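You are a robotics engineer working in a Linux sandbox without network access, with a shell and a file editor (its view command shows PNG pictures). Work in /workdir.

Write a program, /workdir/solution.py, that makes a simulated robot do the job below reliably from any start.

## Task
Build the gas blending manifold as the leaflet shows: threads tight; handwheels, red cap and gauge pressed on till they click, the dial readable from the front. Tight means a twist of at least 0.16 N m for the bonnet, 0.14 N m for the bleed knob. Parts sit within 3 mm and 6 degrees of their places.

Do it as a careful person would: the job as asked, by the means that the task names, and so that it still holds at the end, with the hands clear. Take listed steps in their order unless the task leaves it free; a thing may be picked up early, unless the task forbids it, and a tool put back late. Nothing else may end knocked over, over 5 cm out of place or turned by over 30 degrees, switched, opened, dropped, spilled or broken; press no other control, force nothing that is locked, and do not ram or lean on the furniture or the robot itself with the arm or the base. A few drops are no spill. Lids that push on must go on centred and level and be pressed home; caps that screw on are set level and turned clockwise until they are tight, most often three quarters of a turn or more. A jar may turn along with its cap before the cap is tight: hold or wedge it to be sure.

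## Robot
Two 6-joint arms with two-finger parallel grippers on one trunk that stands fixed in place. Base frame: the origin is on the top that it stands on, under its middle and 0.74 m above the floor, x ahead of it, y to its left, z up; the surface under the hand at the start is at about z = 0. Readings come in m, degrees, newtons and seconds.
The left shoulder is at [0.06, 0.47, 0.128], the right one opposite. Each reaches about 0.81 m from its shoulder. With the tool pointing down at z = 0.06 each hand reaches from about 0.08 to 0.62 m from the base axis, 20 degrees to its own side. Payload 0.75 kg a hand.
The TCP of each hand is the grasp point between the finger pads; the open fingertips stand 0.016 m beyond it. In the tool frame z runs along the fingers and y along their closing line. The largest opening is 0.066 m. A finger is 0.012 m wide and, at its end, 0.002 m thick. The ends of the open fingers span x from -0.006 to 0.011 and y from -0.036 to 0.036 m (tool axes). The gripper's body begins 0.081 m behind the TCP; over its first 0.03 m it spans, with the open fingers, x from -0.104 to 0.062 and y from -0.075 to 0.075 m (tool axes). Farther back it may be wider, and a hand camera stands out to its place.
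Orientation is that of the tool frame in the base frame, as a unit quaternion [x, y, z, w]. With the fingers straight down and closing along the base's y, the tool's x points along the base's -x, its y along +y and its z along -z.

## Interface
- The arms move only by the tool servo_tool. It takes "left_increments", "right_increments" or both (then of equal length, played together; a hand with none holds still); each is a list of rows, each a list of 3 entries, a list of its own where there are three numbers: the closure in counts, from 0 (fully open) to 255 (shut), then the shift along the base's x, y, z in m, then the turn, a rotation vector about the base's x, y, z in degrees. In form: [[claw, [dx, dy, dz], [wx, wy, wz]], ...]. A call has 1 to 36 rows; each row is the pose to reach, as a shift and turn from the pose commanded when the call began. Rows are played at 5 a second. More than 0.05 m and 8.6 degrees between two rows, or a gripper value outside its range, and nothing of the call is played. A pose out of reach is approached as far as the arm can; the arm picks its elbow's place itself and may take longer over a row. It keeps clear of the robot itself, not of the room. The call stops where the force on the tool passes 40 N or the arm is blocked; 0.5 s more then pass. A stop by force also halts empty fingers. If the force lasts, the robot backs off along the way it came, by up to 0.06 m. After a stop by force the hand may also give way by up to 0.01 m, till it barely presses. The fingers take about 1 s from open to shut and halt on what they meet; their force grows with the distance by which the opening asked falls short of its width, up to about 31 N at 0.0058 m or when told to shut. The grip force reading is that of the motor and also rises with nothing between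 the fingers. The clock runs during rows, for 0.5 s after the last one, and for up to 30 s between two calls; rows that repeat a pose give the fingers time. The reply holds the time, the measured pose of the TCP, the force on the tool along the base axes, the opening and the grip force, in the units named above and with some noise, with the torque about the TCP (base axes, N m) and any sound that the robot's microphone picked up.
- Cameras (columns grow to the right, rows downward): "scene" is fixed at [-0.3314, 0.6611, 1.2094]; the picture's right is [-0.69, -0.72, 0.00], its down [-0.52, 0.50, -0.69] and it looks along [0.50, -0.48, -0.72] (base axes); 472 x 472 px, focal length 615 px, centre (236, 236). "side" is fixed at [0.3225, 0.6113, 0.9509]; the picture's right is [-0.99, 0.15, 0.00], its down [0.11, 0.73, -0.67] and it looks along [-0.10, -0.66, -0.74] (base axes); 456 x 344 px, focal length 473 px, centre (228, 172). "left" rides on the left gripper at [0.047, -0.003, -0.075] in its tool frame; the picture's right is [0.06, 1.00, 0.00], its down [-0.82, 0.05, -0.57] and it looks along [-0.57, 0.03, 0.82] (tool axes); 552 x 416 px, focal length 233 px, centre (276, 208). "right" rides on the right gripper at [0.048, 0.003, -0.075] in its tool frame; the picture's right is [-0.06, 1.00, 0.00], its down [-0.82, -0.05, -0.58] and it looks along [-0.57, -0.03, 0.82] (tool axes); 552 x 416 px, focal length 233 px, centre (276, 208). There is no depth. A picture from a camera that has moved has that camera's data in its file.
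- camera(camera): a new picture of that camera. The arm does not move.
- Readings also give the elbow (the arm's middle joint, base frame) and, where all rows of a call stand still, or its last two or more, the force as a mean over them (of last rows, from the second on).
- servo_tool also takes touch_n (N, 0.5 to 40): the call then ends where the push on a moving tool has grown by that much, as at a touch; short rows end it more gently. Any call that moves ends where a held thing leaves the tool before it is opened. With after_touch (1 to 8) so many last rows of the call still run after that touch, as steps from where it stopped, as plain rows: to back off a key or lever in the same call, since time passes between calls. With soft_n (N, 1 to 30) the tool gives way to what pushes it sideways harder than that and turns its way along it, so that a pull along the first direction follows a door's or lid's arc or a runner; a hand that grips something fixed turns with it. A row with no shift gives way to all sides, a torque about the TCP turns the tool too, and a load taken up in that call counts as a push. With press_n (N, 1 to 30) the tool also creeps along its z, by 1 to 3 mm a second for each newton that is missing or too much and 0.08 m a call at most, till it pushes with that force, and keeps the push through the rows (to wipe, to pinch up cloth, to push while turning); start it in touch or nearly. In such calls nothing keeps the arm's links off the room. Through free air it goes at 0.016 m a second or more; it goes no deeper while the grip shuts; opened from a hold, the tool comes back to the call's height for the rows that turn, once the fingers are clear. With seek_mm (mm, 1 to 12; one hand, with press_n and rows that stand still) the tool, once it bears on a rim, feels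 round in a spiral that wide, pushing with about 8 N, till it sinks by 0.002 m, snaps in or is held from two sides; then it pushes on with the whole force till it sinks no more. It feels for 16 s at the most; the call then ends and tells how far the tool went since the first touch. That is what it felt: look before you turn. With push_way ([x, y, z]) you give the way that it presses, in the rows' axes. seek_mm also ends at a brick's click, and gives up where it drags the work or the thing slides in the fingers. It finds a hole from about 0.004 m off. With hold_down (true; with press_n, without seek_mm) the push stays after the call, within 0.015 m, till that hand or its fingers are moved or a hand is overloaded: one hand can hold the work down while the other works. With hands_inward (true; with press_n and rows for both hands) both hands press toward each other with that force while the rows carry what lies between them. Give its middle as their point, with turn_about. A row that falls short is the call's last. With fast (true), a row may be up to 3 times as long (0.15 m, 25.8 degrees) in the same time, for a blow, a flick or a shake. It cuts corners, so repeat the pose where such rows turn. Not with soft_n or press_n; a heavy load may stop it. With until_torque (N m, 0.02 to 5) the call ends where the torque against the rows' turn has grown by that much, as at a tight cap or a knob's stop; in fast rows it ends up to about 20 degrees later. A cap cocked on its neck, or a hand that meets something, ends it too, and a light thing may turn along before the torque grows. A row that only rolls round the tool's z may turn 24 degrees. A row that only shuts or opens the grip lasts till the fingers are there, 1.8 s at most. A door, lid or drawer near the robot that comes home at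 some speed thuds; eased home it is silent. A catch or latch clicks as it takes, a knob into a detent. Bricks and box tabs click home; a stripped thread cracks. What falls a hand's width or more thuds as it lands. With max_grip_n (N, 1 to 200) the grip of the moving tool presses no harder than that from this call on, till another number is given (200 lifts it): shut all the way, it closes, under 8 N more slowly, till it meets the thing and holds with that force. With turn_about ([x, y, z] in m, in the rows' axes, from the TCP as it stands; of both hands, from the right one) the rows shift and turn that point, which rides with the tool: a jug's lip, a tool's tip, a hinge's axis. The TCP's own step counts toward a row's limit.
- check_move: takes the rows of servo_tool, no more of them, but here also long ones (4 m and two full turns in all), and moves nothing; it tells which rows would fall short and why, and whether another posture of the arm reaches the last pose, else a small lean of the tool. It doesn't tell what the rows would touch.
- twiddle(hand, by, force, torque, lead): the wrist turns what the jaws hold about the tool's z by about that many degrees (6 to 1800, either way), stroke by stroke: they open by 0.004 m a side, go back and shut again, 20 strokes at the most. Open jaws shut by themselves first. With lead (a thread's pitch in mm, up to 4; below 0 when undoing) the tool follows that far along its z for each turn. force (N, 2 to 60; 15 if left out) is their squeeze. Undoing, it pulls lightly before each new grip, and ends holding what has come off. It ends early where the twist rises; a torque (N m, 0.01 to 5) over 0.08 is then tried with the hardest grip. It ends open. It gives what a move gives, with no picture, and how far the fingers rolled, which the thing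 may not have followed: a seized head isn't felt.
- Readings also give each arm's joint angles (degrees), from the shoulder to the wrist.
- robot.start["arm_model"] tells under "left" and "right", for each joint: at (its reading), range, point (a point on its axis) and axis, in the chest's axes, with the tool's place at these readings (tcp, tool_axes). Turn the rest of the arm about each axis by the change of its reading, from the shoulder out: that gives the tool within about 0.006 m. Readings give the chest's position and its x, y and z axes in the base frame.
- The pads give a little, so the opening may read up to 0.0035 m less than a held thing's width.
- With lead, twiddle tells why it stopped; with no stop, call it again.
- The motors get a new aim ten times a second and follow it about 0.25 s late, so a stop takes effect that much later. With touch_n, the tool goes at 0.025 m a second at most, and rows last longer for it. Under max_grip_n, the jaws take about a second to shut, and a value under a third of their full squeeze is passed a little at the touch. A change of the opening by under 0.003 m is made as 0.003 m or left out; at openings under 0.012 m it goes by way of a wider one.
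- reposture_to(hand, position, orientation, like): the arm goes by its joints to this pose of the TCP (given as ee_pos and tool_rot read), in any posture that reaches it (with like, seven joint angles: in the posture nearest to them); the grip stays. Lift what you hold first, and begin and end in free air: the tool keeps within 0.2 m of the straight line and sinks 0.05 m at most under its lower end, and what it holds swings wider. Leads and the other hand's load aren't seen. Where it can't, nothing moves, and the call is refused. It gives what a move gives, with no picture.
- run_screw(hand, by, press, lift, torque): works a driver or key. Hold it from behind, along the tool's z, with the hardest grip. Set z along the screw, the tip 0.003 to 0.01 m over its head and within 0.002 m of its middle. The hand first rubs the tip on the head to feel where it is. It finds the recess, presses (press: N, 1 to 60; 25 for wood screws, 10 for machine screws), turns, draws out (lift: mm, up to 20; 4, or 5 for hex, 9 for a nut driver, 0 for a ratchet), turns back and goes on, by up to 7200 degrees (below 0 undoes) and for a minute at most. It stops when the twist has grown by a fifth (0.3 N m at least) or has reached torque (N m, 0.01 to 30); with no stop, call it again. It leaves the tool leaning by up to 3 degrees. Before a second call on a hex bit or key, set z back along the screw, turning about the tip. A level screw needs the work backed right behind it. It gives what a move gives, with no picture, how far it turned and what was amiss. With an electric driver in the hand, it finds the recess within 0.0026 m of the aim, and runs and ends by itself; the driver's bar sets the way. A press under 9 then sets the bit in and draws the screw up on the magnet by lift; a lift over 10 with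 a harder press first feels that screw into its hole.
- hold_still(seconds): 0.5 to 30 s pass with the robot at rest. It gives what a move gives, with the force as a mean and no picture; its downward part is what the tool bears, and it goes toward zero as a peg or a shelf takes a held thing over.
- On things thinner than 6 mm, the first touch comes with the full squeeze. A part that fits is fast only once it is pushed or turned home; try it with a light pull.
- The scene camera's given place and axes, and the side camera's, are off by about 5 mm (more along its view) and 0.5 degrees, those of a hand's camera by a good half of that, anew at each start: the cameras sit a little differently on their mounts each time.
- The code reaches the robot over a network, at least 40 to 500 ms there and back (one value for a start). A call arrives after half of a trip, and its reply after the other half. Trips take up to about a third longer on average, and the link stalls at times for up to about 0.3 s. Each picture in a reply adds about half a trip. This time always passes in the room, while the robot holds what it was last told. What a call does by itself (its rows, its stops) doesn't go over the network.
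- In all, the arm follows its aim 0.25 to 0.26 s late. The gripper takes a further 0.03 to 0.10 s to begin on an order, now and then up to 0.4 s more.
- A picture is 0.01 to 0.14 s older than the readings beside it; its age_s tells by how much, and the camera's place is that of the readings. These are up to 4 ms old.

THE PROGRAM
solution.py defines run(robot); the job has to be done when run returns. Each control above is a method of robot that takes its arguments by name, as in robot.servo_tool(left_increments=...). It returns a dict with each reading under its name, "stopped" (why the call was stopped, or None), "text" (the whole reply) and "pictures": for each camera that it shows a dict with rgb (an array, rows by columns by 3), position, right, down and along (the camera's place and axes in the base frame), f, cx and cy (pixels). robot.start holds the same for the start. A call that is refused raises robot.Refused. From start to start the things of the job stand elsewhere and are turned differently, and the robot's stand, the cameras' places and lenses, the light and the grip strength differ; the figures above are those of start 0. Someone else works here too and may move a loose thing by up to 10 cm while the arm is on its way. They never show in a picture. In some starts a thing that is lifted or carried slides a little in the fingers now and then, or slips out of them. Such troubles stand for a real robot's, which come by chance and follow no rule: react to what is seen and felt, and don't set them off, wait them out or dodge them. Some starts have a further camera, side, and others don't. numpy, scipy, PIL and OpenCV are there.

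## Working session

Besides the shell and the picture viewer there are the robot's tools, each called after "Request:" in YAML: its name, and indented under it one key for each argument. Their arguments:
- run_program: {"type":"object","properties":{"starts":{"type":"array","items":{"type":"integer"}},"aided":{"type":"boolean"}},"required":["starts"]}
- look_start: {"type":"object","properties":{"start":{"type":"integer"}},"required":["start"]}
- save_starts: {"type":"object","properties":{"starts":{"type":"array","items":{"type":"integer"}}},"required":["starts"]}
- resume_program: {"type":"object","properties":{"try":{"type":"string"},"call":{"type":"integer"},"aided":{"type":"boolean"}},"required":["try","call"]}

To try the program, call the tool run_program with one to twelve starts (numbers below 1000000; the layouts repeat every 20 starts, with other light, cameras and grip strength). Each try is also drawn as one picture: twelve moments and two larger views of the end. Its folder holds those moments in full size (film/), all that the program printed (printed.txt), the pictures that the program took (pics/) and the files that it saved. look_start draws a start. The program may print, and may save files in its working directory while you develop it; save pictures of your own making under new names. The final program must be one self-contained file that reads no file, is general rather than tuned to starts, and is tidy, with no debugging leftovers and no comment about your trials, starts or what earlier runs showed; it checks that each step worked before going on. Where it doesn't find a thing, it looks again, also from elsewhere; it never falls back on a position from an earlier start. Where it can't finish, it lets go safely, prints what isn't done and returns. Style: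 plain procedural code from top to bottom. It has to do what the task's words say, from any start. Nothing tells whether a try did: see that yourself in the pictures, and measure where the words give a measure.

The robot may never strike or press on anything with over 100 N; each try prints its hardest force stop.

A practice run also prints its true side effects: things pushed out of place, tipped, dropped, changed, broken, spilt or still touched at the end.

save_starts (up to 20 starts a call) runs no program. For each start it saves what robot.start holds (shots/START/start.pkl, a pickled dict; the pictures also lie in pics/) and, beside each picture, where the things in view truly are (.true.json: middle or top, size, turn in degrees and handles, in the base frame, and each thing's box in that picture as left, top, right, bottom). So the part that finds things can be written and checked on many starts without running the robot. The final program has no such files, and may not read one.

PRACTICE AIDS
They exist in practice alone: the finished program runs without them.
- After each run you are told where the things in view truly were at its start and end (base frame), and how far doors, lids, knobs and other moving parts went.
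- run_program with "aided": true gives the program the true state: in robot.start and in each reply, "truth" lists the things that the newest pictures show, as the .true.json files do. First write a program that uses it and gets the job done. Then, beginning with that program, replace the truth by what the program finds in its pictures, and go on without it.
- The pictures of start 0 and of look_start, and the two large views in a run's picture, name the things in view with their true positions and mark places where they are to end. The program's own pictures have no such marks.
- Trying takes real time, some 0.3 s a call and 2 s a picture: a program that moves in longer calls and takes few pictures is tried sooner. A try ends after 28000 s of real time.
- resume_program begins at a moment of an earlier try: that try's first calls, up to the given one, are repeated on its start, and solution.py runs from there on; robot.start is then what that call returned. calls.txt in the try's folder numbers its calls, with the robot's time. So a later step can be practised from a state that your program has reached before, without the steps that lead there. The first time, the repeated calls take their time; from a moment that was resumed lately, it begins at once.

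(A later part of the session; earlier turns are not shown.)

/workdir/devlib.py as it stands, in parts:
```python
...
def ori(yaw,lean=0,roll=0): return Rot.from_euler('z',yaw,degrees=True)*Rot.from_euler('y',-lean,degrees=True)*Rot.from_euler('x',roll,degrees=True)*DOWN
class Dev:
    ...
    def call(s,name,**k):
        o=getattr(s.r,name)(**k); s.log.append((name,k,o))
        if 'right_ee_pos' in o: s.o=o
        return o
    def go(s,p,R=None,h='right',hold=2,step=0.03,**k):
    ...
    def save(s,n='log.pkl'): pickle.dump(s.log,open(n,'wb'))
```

View /workdir/v/a.png

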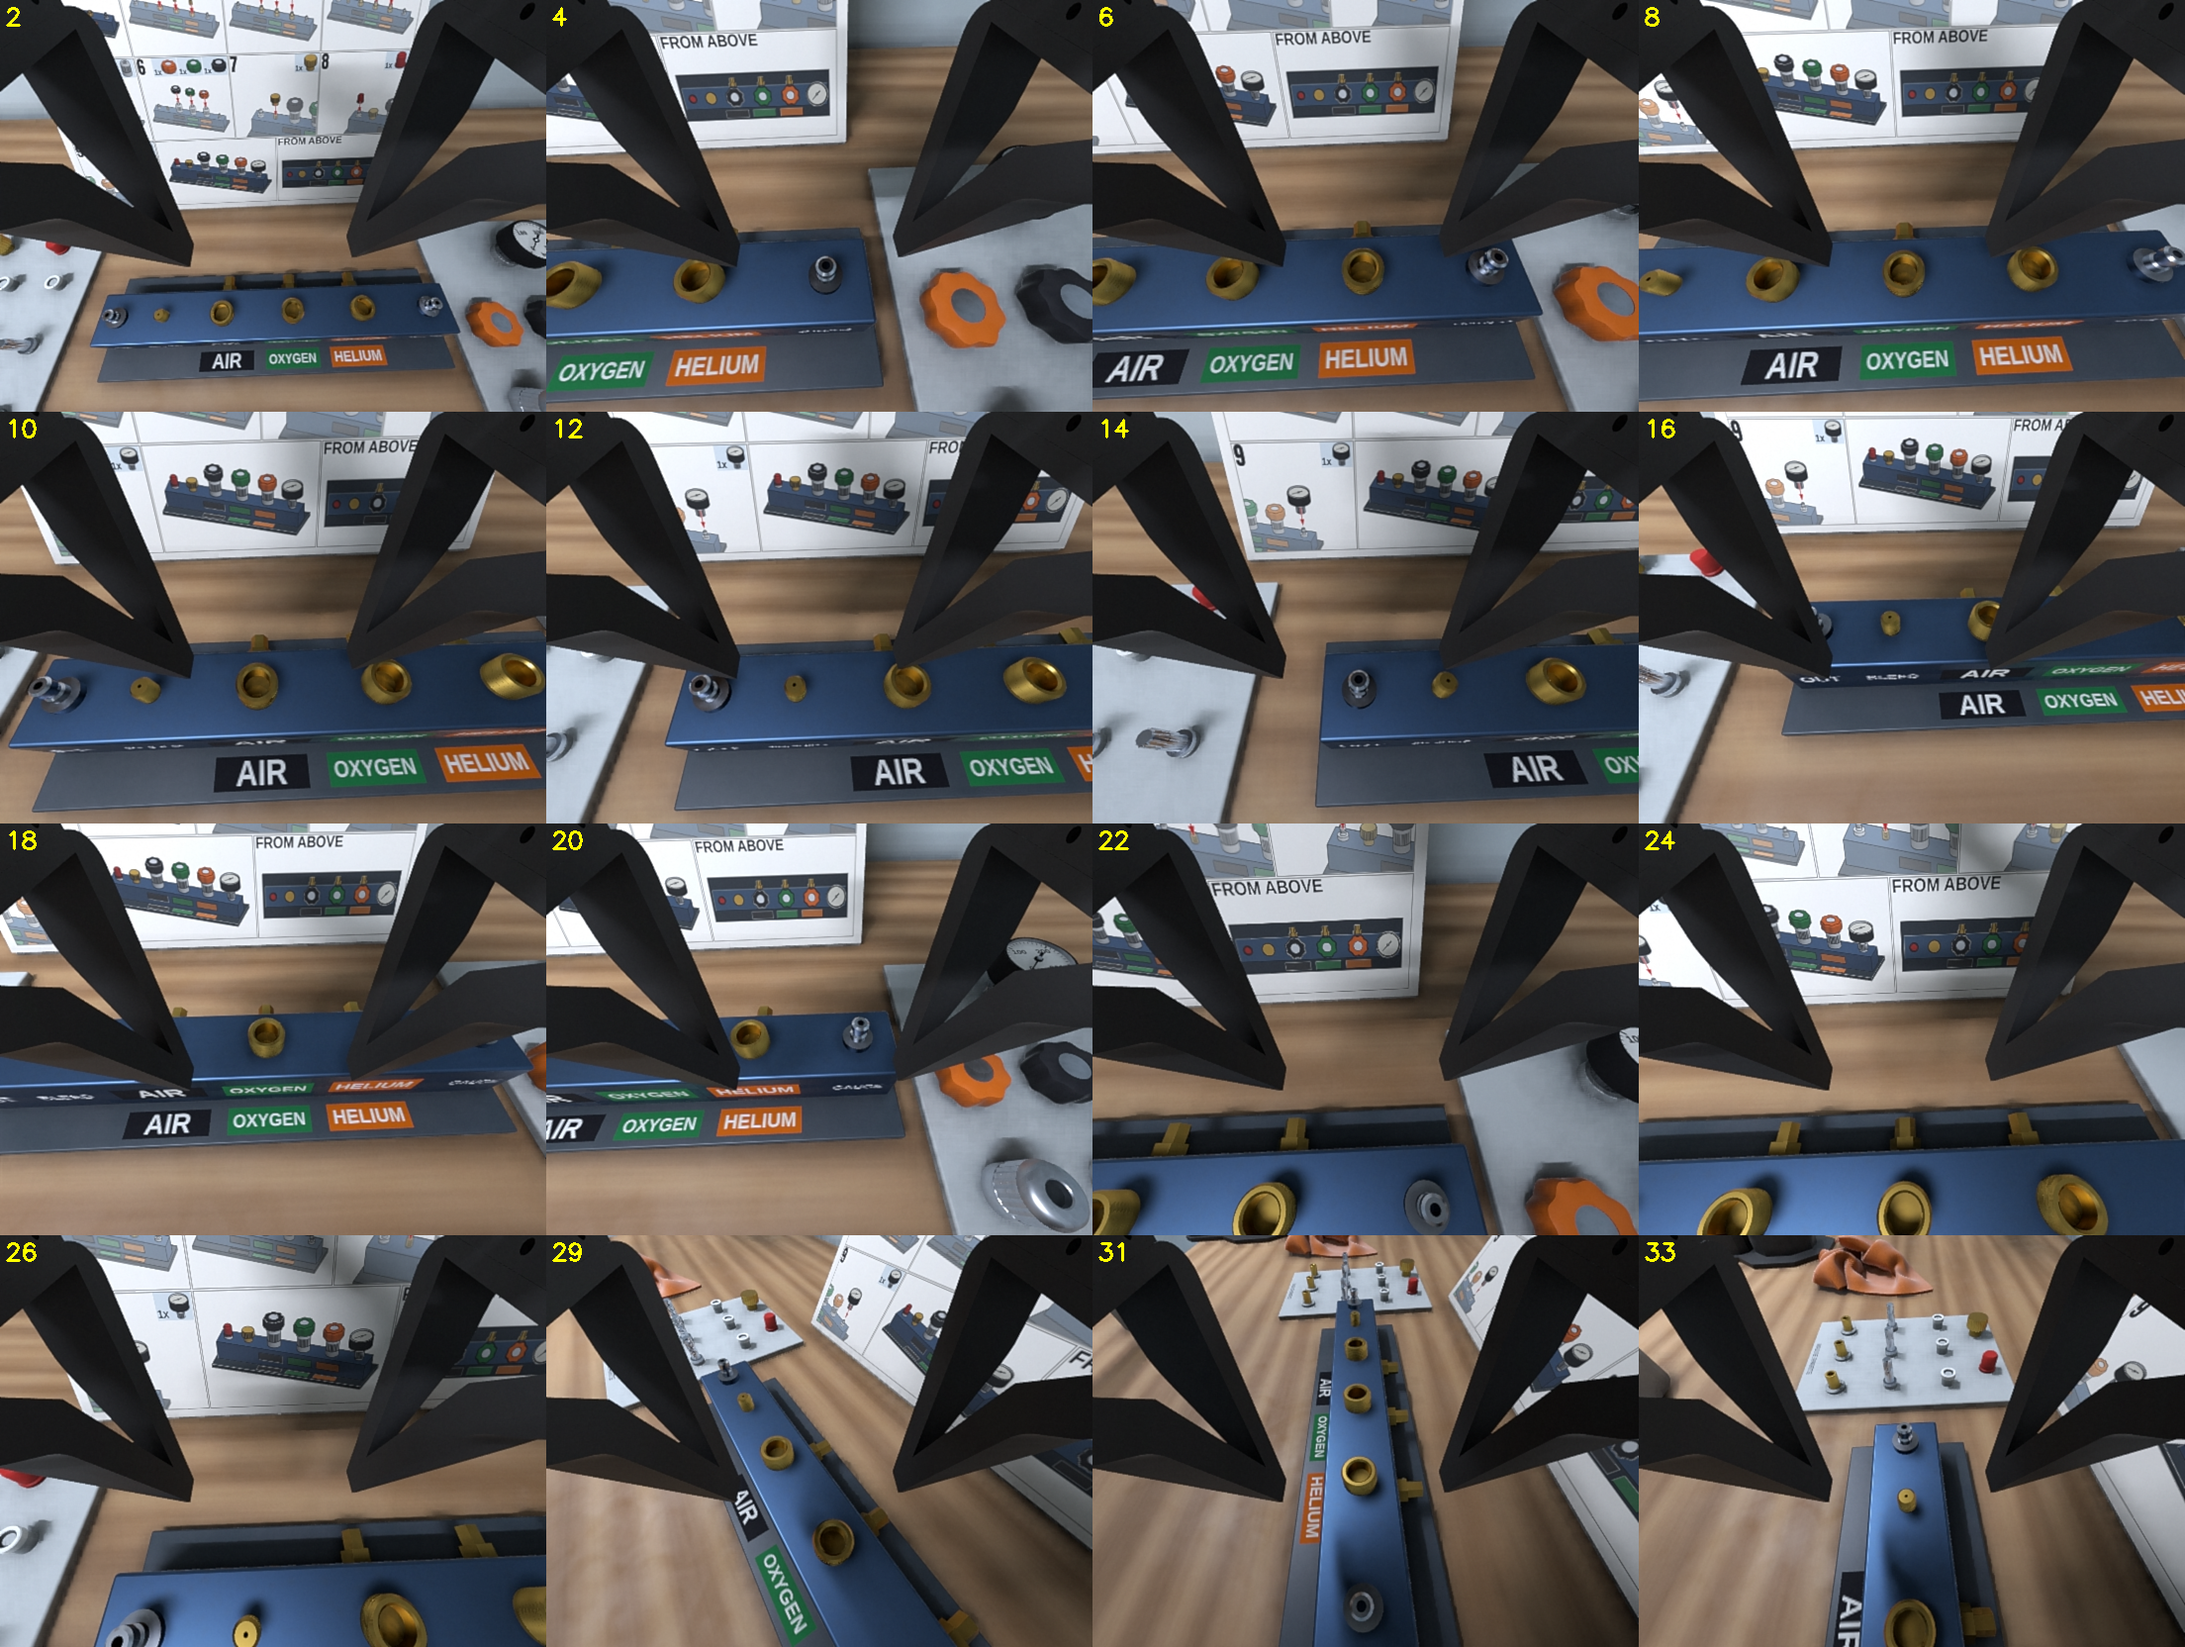

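View /workdir/v/b.png

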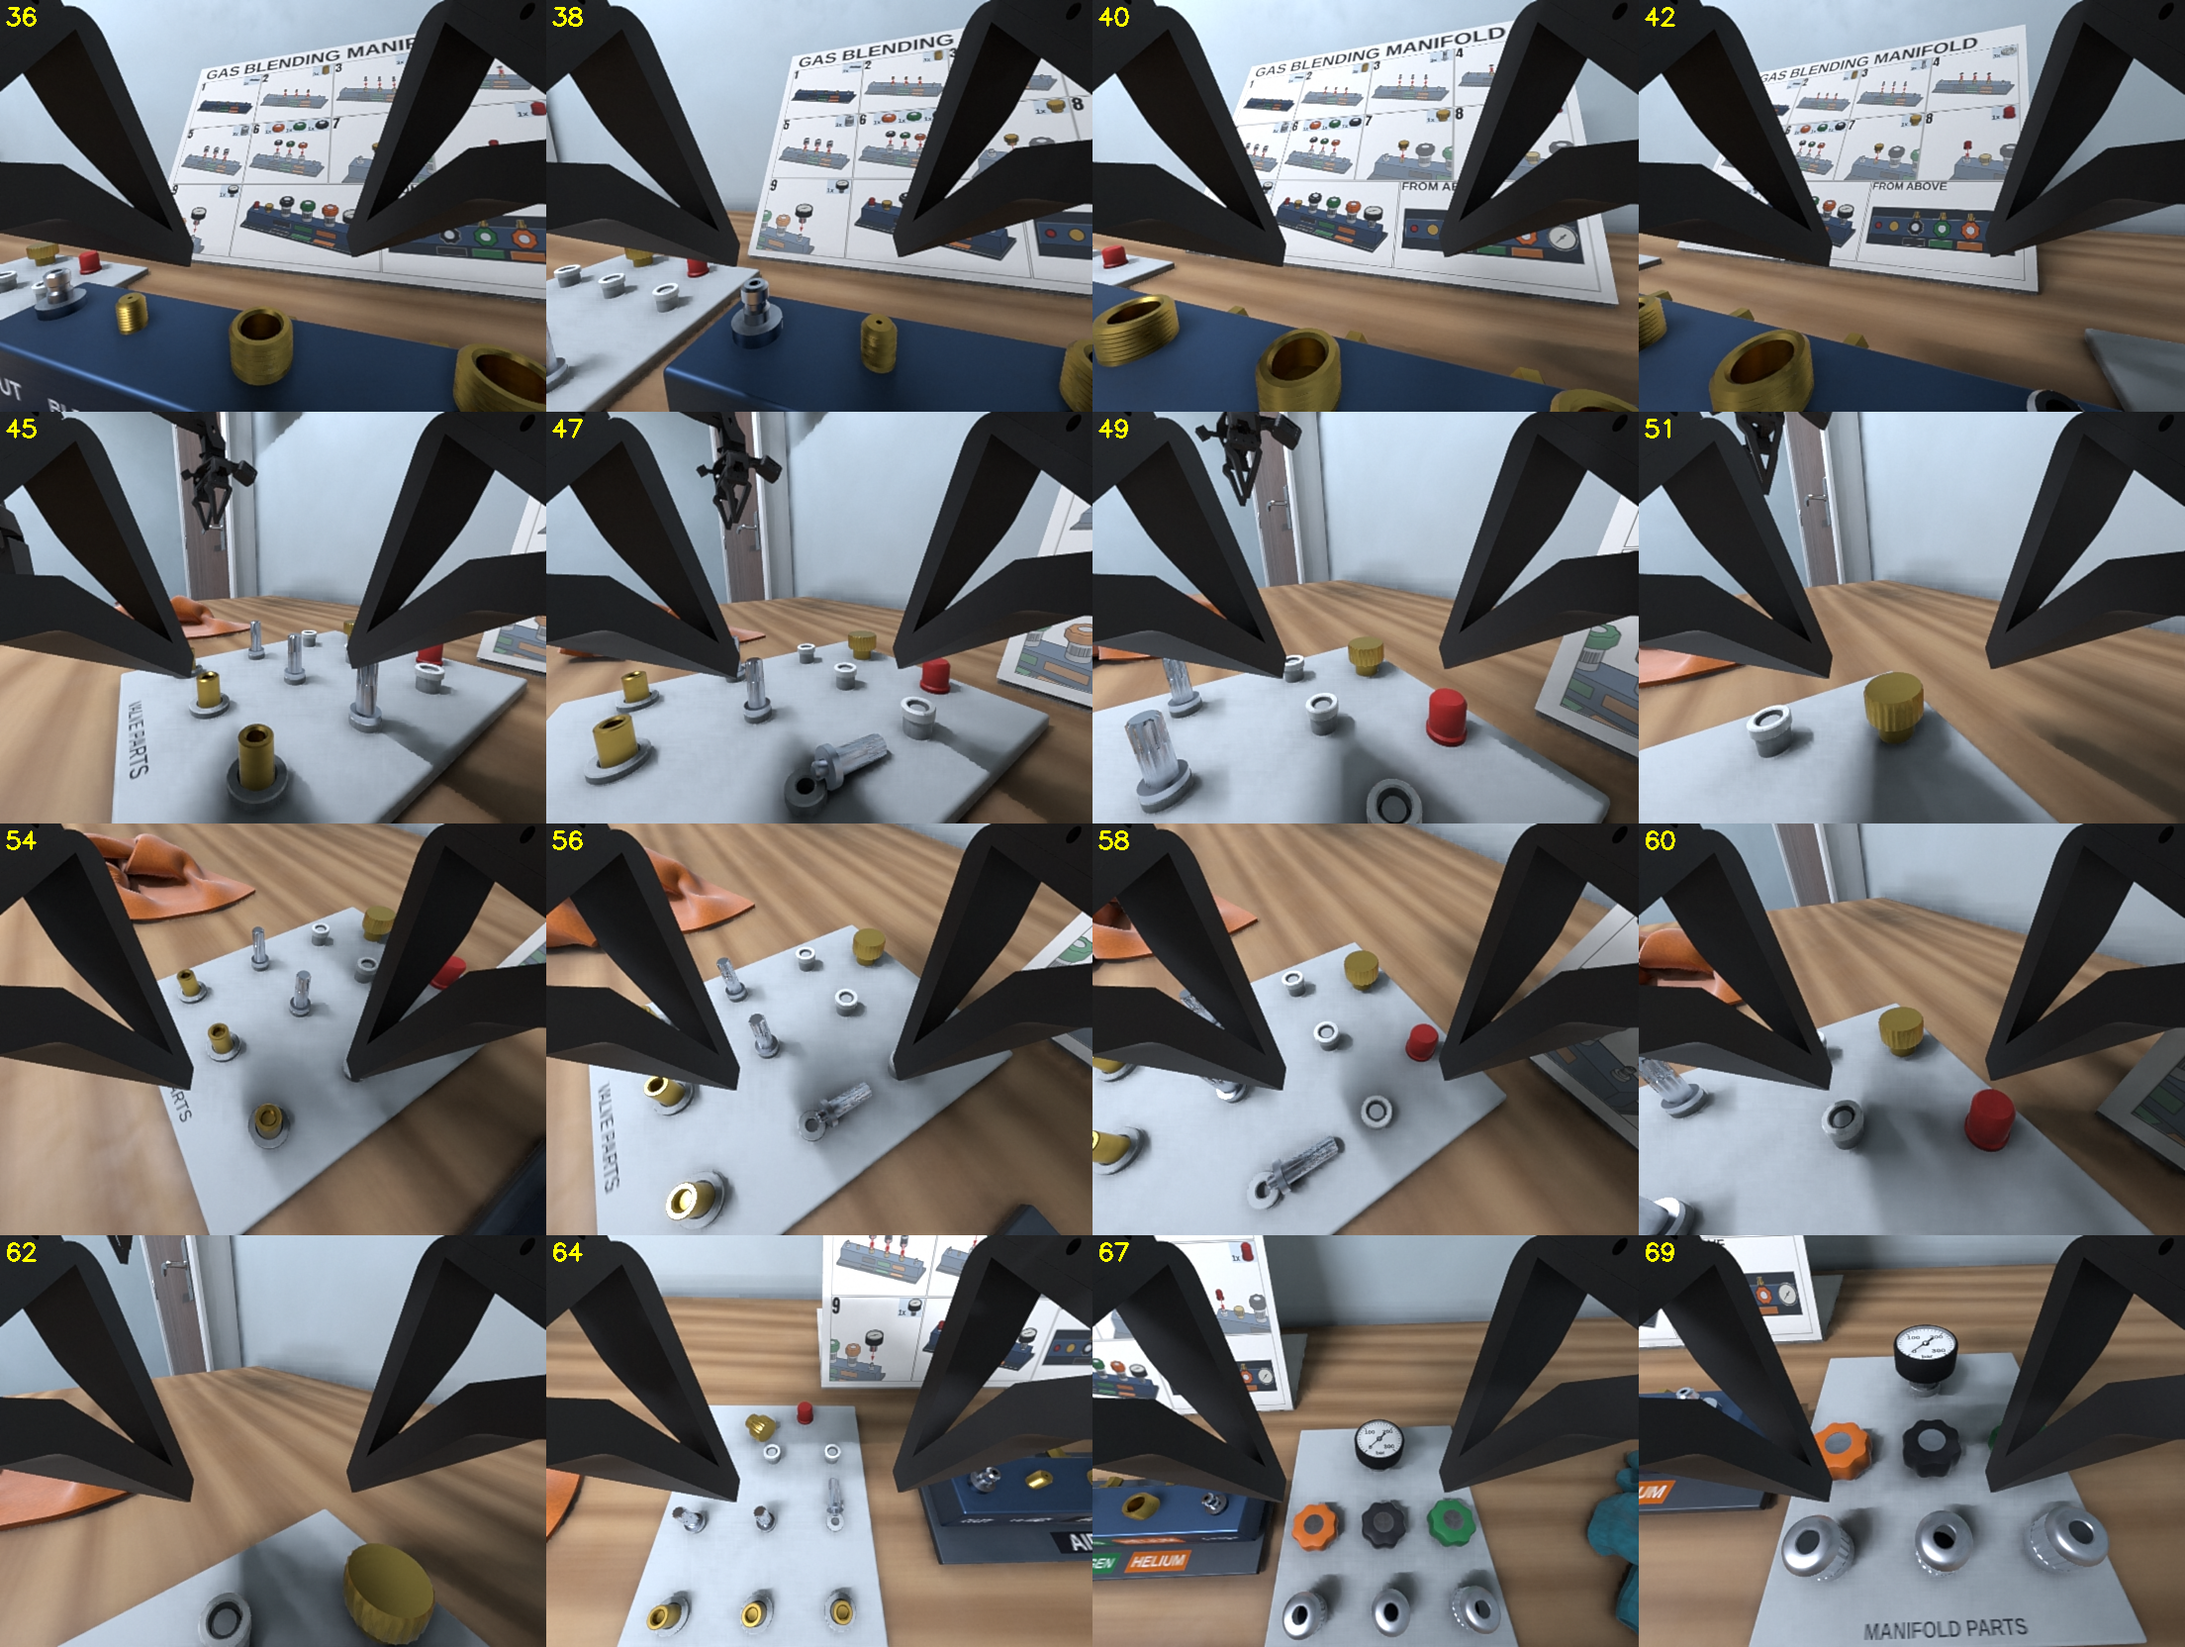

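View /workdir/v/c.png

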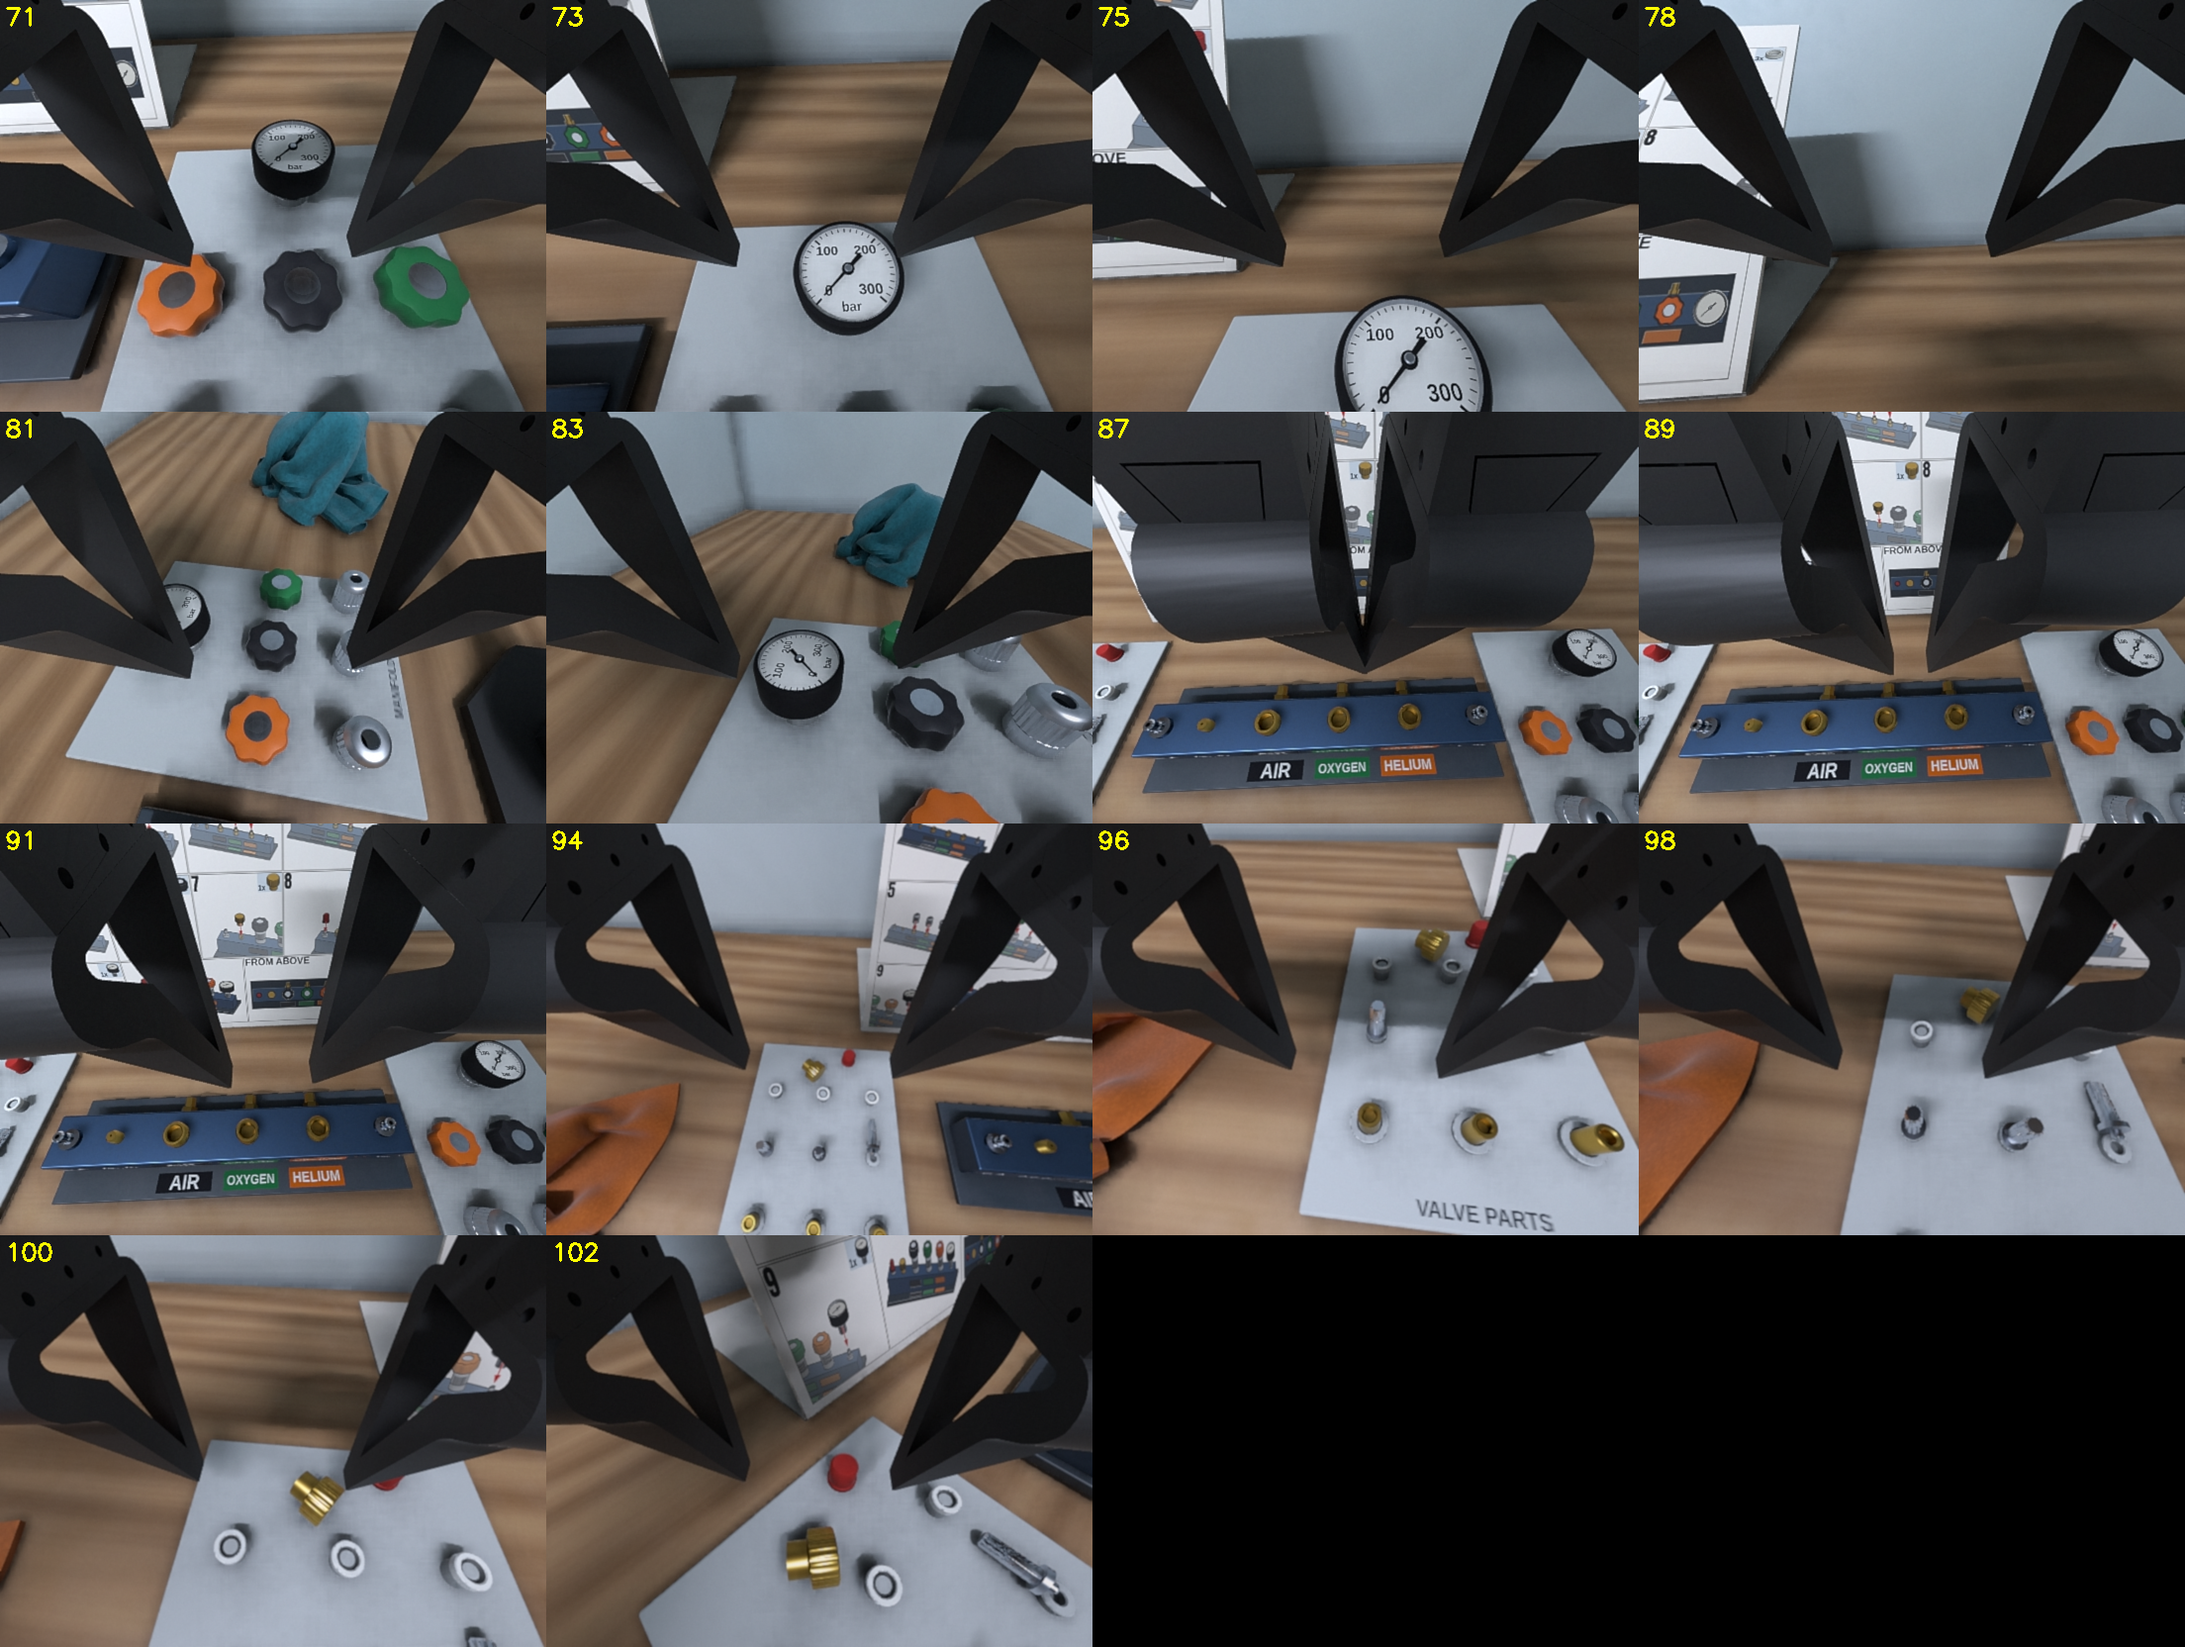

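```bash
cd /workdir; cat > kin.py <<'E'
import numpy as np
from scipy.spatial.transform import Rotation as Rot
def rot(ax,a):
    c,s=np.cos(a),np.sin(a)
    return np.array([[1,0,0],[0,c,-s],[0,s,c]]) if ax==0 else np.array([[c,0,s],[0,1,0],[-s,0,c]]) if ax==1 else np.array([[c,-s,0],[s,c,0],[0,0,1]])
def fk(q,h='right',P=(0.06,0.47,0.128,0.06,0.3,0.3,0.2),jac=False):
    s=1 if h=='right' else -1
    p=np.array([P[0],-s*P[1],P[2]]); ax=[];pt=[]
    R=rot(2,s*q[0]); ax.append(s*R[:,2]);pt.append(p)
    R=R@rot(1,q[1]); ax.append(R[:,1]);pt.append(p); p=p+R@[P[3],0,P[4]]
    R=R@rot(1,q[2]); ax.append(R[:,1]);pt.append(p); p=p+R@[0,0,P[5]]
    R=R@rot(2,s*q[3]); ax.append(s*R[:,2]);pt.append(p)
    R=R@rot(1,q[4]); ax.append(R[:,1]);pt.append(p); p=p+R@[0,0,P[6]]
    R=R@rot(2,s*q[5]); ax.append(s*R[:,2]);pt.append(p)
    if not jac: return p,R
    ax=np.array(ax);pt=np.array(pt)
    return p,R,np.vstack([np.cross(ax,p-pt).T,ax.T])
def ik(p,R,q,h='right'):
    q=np.array(q,float)
    for _ in range(30):
        a,B,J=fk(q,h,jac=True)
        e=np.r_[p-a,Rot.from_matrix(R@B.T).as_rotvec()]
        q+=np.linalg.solve(J.T@J+1e-7*np.eye(6),J.T@e)
        if abs(e).max()<1e-7:break
    return q
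def jq(o,h='right'): return np.radians(np.array(o[h+'_joint angles'])[[0,1,3,4,5,6]])
E
cat > t1.py <<'E'
import pickle
from kin import *
from scipy.optimize import least_squares
np.set_printoptions(precision=2,suppress=True,linewidth=180)
L=pickle.load(open('runs/003_start0/log.pkl','rb'))
for h in('right','left'):
    O=[o for n,k,o in L if n=='servo_tool' and h+'_increments' in k and 'cmd' in o]
    f=lambda P:np.concatenate([fk(jq(o,h),h,P)[0]-o[h+'_ee_pos'] for o in O])*1000
    r=least_squares(f,[0.06,0.47,0.128,0.06,0.3,0.3,0.2]);print(h,r.x*1000,r.fun.std())
    print(np.std([Rot.from_matrix(fk(jq(o,h),h)[1]@Rot.from_quat(o[h+'_tool_rot']).as_matrix().T).as_rotvec(degrees=True) for o in O],0))
    pq=None
    for o in O[:21]:
        q=ik(np.array(o[h+'_ee_pos']),Rot.from_quat(o[h+'_tool_rot']).as_matrix(),jq(o,h),h)
        qc=ik(o['cmd'][0],Rot.from_quat(o['cmd'][1]).as_matrix(),q,h)
        J=fk(q,h,jac=True)[2]
        tau=J.T@np.r_[o[h+'_mean force'],o[h+'_moment']]
        print(np.degrees(qc-q), np.round(np.degrees(qc-pq)) if pq is not None else '',tau);pq=qc
for n,k,o in L[1:]:
    if n=='servo_tool': last=o
    else:
        h=k['camera'];P=o['pictures'][h]
        R=Rot.from_quat(last[h+'_tool_rot']).as_matrix()
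        print(h,1000*R.T@(P['position']-last[h+'_ee_pos']),np.round(Rot.from_matrix(R.T@np.c_[P['right'],P['down'],P['along']]).as_euler('xyz',degrees=True),2),P['f'],P['age_s']) if len(o['text']) and np.random.rand()<.25 else 0
E
python3 t1.py
```

```text
right [ 60.04 469.94 128.07  59.45 299.99 300.14 199.72] 0.2268653525145188
[0.06 0.05 0.06]
[ 0.16  0.66 -0.44  0.06  0.03  0.16]  [-0.07 -0.73 -0.7  -0.12  0.07 -0.  ]
[ 0.3   0.43 -0.47 -0.36 -0.23  0.47] [-23.  -5.  28.  -0. -23. -23.] [ 0.03 -0.03 -1.63 -0.07 -0.83 -0.01]
[ 0.48  0.87 -1.25 -0.35  0.27  0.76] [11.  4. -4.  0.  0. 11.] [ 0.05  0.4   1.99 -0.04  0.89 -0.04]
[ 0.17  0.74 -1.13 -0.25  0.27  0.4 ] [ 9.  5. -7. -0.  1.  9.] [ 0.17  0.54  2.24  0.12  1.02 -0.01]
[ 0.04  0.8  -1.34 -0.27  0.45  0.27] [ 7.  7. -9. -0.  2.  7.] [-0.1   0.53  2.21  0.09  1.04  0.04]
[-0.01  0.61 -1.2  -0.19  0.43  0.17] [ 5.  6. -9. -0.  3.  5.] [0.05 0.59 2.46 0.13 1.29 0.04]
[-0.09  0.55 -1.5  -0.12  0.72  0.07] [  4.   7. -11.  -0.   4.   4.] [-0.    0.56  2.45  0.06  1.4   0.03]
[-0.15 -0.57 -0.51 -0.04  0.18 -0.13] [ -0. -11.  16.  -0.  -5.  -0.] [ 0.12  0.27 -2.29  0.14 -1.51  0.03]
[ 0.02 -0.19 -0.3  -0.03 -0.08  0.03] [-12. -14.  18.   0.  -4. -12.] [ 0.06 -0.06 -2.2   0.04 -1.24  0.  ]
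[ 0.14  0.11 -0.28 -0.2  -0.25  0.35] [-17.  -9.  10.   0.  -1. -17.] [ 0.16 -0.02 -1.93 -0.   -1.03 -0.04]
[ 0.25  0.73 -1.3  -0.32  0.42  0.4 ] [ -5.  13. -15.   0.   2.  -5.] [ 0.23  0.43  1.93 -0.04  0.84 -0.07]
[ 0.17  0.82 -1.45 -0.24  0.49  0.39] [ 15.   7. -10.  -0.   2.  15.] [0.04 0.4  2.23 0.05 1.13 0.01]
[-0.01  0.52 -1.35 -0.25  0.58  0.3 ] [ 12.  12. -18.  -0.   6.  12.] [ 0.01  0.52  2.42  0.05  1.38 -0.  ]
[-0.17 -0.7   0.03  0.02  0.   -0.14] [ -5. -20.  18.   0.   2. -25.] [ 0.15  0.19 -2.06  0.01 -1.55 -0.01]
[ 0.24  0.46 -0.09 -0.62 -0.29  0.4 ] [  0.   3.   5.  -0.  -8. -40.] [-0.03 -0.76 -0.86  0.01  0.02 -0.01]
[ 0.38 -0.97  0.61 -0.84 -1.17  0.59] [-15.  -9.  11.   0.  -2. -45.] [-0.06 -0.01 -2.23 -0.09 -1.52  0.  ]
[ 0.26  0.23 -0.79 -0.67 -0.19  0.49] [ 26.  22. -28.  -0.   6.  26.] [ 0.16  0.46  2.2   0.1   1.19 -0.03]
[ 0.22 -0.32 -0.58 -0.46  0.35  0.74] [ -2. -20.  20.  -8. -19.  62.] [-0.05 -0.08 -2.39 -0.12 -1.42  0.01]
[-0.15  0.63 -0.51  0.72 -0.05 -0.92] [  8.   2.  20. -65. -25.  76.] [ 0.04 -0.81 -0.91 -0.06  0.1   0.1 ]
[-0.08  0.54 -1.36  0.88  0.27 -0.88] [  8.  11. -15.   7.   7.  -3.] [-0.68 -0.04  1.61  0.23  0.64 -0.04]
[ 0.06  0.23 -0.6   0.92  0.31 -0.7 ] [-22. -18.  23. -12. -17.  -2.] [ 0.33  0.   -1.79 -0.08 -0.31  0.1 ]
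left [ 59.4  471.11 120.17  60.23 300.63 300.14 192.41] 0.18136960381642458
[0.05 0.04 0.06]
[-0.17 -0.36  0.09  0.44 -0.41  0.24]  [-0.01  1.07  2.73  0.1   2.03 -0.05]
[ 0.03 -1.08  0.02  0.54 -0.5  -0.2 ] [  3. -13.  46.  -0. -33.   3.] [-0.11  0.53 -2.17  0.03 -1.63 -0.  ]
[-0.11  0.29 -0.61  0.63 -0.11 -0.56] [-7.  6. -9.  0.  3. -7.] [-0.15  0.52  2.49  0.03  1.47  0.02]
[-0.2   0.29 -0.9   0.64  0.24 -0.48] [ -5.  12. -19.  -0.   7.  -5.] [0.08 0.75 2.67 0.1  1.8  0.03]
[ 0.16  0.78 -2.19  0.    1.15 -0.3 ] [  2.  14. -25.   0.  12. -48.] [-0.17  1.58  3.45 -0.05  2.75 -0.02]
right [ 46.55   2.3  -74.51] [-35.11  -0.03  93.49] 232.6 0.134
right [ 46.79   2.44 -74.41] [-35.21   0.08  93.49] 232.6 0.135
right [ 46.65   2.5  -74.37] [-35.13   0.05  93.5 ] 232.6 0.122
right [ 46.7   2.5 -74.5] [-35.18   0.03  93.43] 232.6 0.11
right [ 47.91   1.87 -74.64] [-35.1    0.01  93.44] 232.6 0.128
right [ 48.12   2.06 -74.66] [-35.1   -0.    93.49] 232.6 0.133
right [ 47.29   1.51 -74.81] [-35.18   0.06  93.49] 232.6 0.113
right [ 47.64   1.84 -74.45] [-35.11   0.06  93.47] 232.6 0.125
right [ 46.7    2.28 -74.37] [-35.21   0.05  93.49] 232.6 0.119
right [ 46.49   2.33 -74.4 ] [-35.17   0.09  93.53] 232.6 0.118
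right [ 46.29   2.38 -74.58] [-35.12  -0.06  93.52] 232.6 0.139
right [ 47.23   2.47 -74.11] [-35.17   0.02  93.43] 232.6 0.127
right [ 46.41   2.47 -74.62] [-35.11   0.06  93.47] 232.6 0.12
right [ 46.41   2.42 -74.61] [-35.1    0.05  93.47] 232.6 0.109
right [ 46.76   2.36 -74.41] [-35.19   0.01  93.47] 232.6 0.14
left [ 48.48  -2.75 -74.64] [-35.16   0.    86.55] 232.6 0.118
left [ 48.    -3.63 -74.69] [-35.11   0.07  86.61] 232.6 0.135
```

```bash
cd /workdir; cat devlib.py > solution.py; cat >> solution.py <<'E'
def run(robot):
    d=Dev(robot); t0=time.time()
    p0=np.array((0.33,-0.22,0.13))
    d.go(p0,ori(0,0),hold=0)
    for i in range(6): d.go(p0,hold=0)
    for ax in range(3):
        for s in list(range(1,11))+list(range(9,-11,-1))+list(range(-9,1)):
            p=p0.copy(); p[ax]+=s*0.001
            d.go(p,hold=1)
    for amp in (0.012,0.008):
      for rep in range(3):
        d.go(p0+np.random.randn(3)*0.02); d.go(p0)
        rows=[]
        for i in range(16):
            a=amp*(1-i/16)*(-1)**(i//1)
            rows.append([0,[a*0.3,a*0.6,a],[0,0,0]])
        rows+=[[0,[0,0,0],[0,0,0]]]*3
        o=d.call('servo_tool',right_increments=rows); o['cmd']=(p0,d.R['right'].as_quat())
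    print(d.call('hold_still',seconds=3)['text'])
    print(d.call('check_move',right_increments=[[0,[0.1,0.4,0],[0,0,0]]])['text'])
    print(time.time()-t0)
    d.save()
E
```

```text
(no output)
```

Request:
run_program:
  starts: [0]

```text
start 0: the program ran to its end; ended at 203 s after 147 calls; force stops 0; side effects: none; picture: runs/004_start0/film.png
truly, at the start (base frame, m): manifold block middle [0.324, -0.256, 0.033], turned -90.0 degrees; valve seat middle [0.248, 0.1, 0.017], turned -90.0 degrees; valve stem middle [0.306, 0.1, 0.024], turned -90.0 degrees; stem packing middle [0.366, 0.1, 0.02], turned -90.0 degrees; valve seat middle [0.248, 0.045, 0.017], turned -90.0 degrees; valve stem middle [0.306, 0.045, 0.024], turned -90.0 degrees; stem packing middle [0.366, 0.045, 0.02], turned -90.0 degrees; valve seat middle [0.248, -0.01, 0.017], turned -90.0 degrees; valve stem middle [0.306, -0.01, 0.024], turned -90.0 degrees; stem packing middle [0.366, -0.01, 0.02], turned -90.0 degrees; bonnet middle [0.248, -0.473, 0.025], turned -90.0 degrees; black handwheel middle [0.312, -0.535, 0.018], turned -90.0 degrees; bonnet middle [0.248, -0.535, 0.025], turned -90.0 degrees; green handwheel middle [0.312, -0.597, 0.018], turned -90.0 degrees; bonnet middle [0.248, -0.597, 0.025], turned -90.0 degrees; orange handwheel middle [0.312, -0.473, 0.018], turned -90.0 degrees
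truly, at the end (base frame, m): manifold block middle [0.324, -0.256, 0.033], turned -90.0 degrees; valve seat middle [0.248, 0.1, 0.017], turned -90.0 degrees; valve stem middle [0.306, 0.1, 0.024], turned -90.0 degrees; valve seat middle [0.248, 0.045, 0.017], turned -90.0 degrees; valve stem middle [0.306, 0.045, 0.024], turned -90.0 degrees; valve seat middle [0.248, -0.01, 0.017], turned -90.0 degrees; valve stem middle [0.306, -0.01, 0.024], turned -90.0 degrees; stem packing middle [0.366, -0.01, 0.02], turned -90.0 degrees; bonnet middle [0.248, -0.473, 0.025], turned -90.0 degrees; black handwheel middle [0.312, -0.535, 0.018], turned -90.0 degrees; bonnet middle [0.248, -0.535, 0.025], turned -90.0 degrees; green handwheel middle [0.312, -0.597, 0.018], turned -90.0 degrees; bonnet middle [0.248, -0.597, 0.025], turned -90.0 degrees; orange handwheel middle [0.312, -0.473, 0.018], turned -90.0 degrees; bleed knob middle [0.412, 0.08, 0.019], turned -90.0 degrees; red outlet cap middle [0.412, 0.01, 0.017], turned -90.0 degrees
t: 202.2
left_ee_pos: [0.3957, 0.471, 0.2033]
left_tool_rot: [0.0, 1.0, 0.001, -0.009]
left_contact_force: [0.4, 0.4, -0.1]
left_mean force: [-0.11, -0.03, 0.06]
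left_moment: [0.02, -0.05, 0.0]
left_grip_width: 0.066
left_gripper_force: 0.0
left_joint angles: [-0.1, -3.6, 0.0, 99.0, -0.1, 85.7, -0.2]
left_elbow: [0.1011, 0.4698, 0.431]
right_ee_pos: [0.3274, -0.222, 0.1244]
right_tool_rot: [0.0, 1.0, -0.004, -0.005]
right_contact_force: [1.1, 1.6, -1.6]
right_mean force: [1.66, 1.95, -1.82]
right_moment: [0.01, -0.01, -0.01]
right_grip_width: 0.066
right_gripper_force: 0.1
right_joint angles: [42.8, 4.8, 0.0, 104.3, 0.1, 71.7, 42.7]
right_elbow: [0.1219, -0.4131, 0.4219]
chest position: [-0.0, 0.0001, 0.1282]
chest axes: [[1.0, 0.0, 0.0], [0.0, 1.0, 0.0], [0.0, 0.0, 1.0]]
right hand would fall short: row 1 (row 1: the arm is stretched; short by 0.182 m and 0.0 degrees; no clear posture reaches the last pose from here)
205.17985224723816
```

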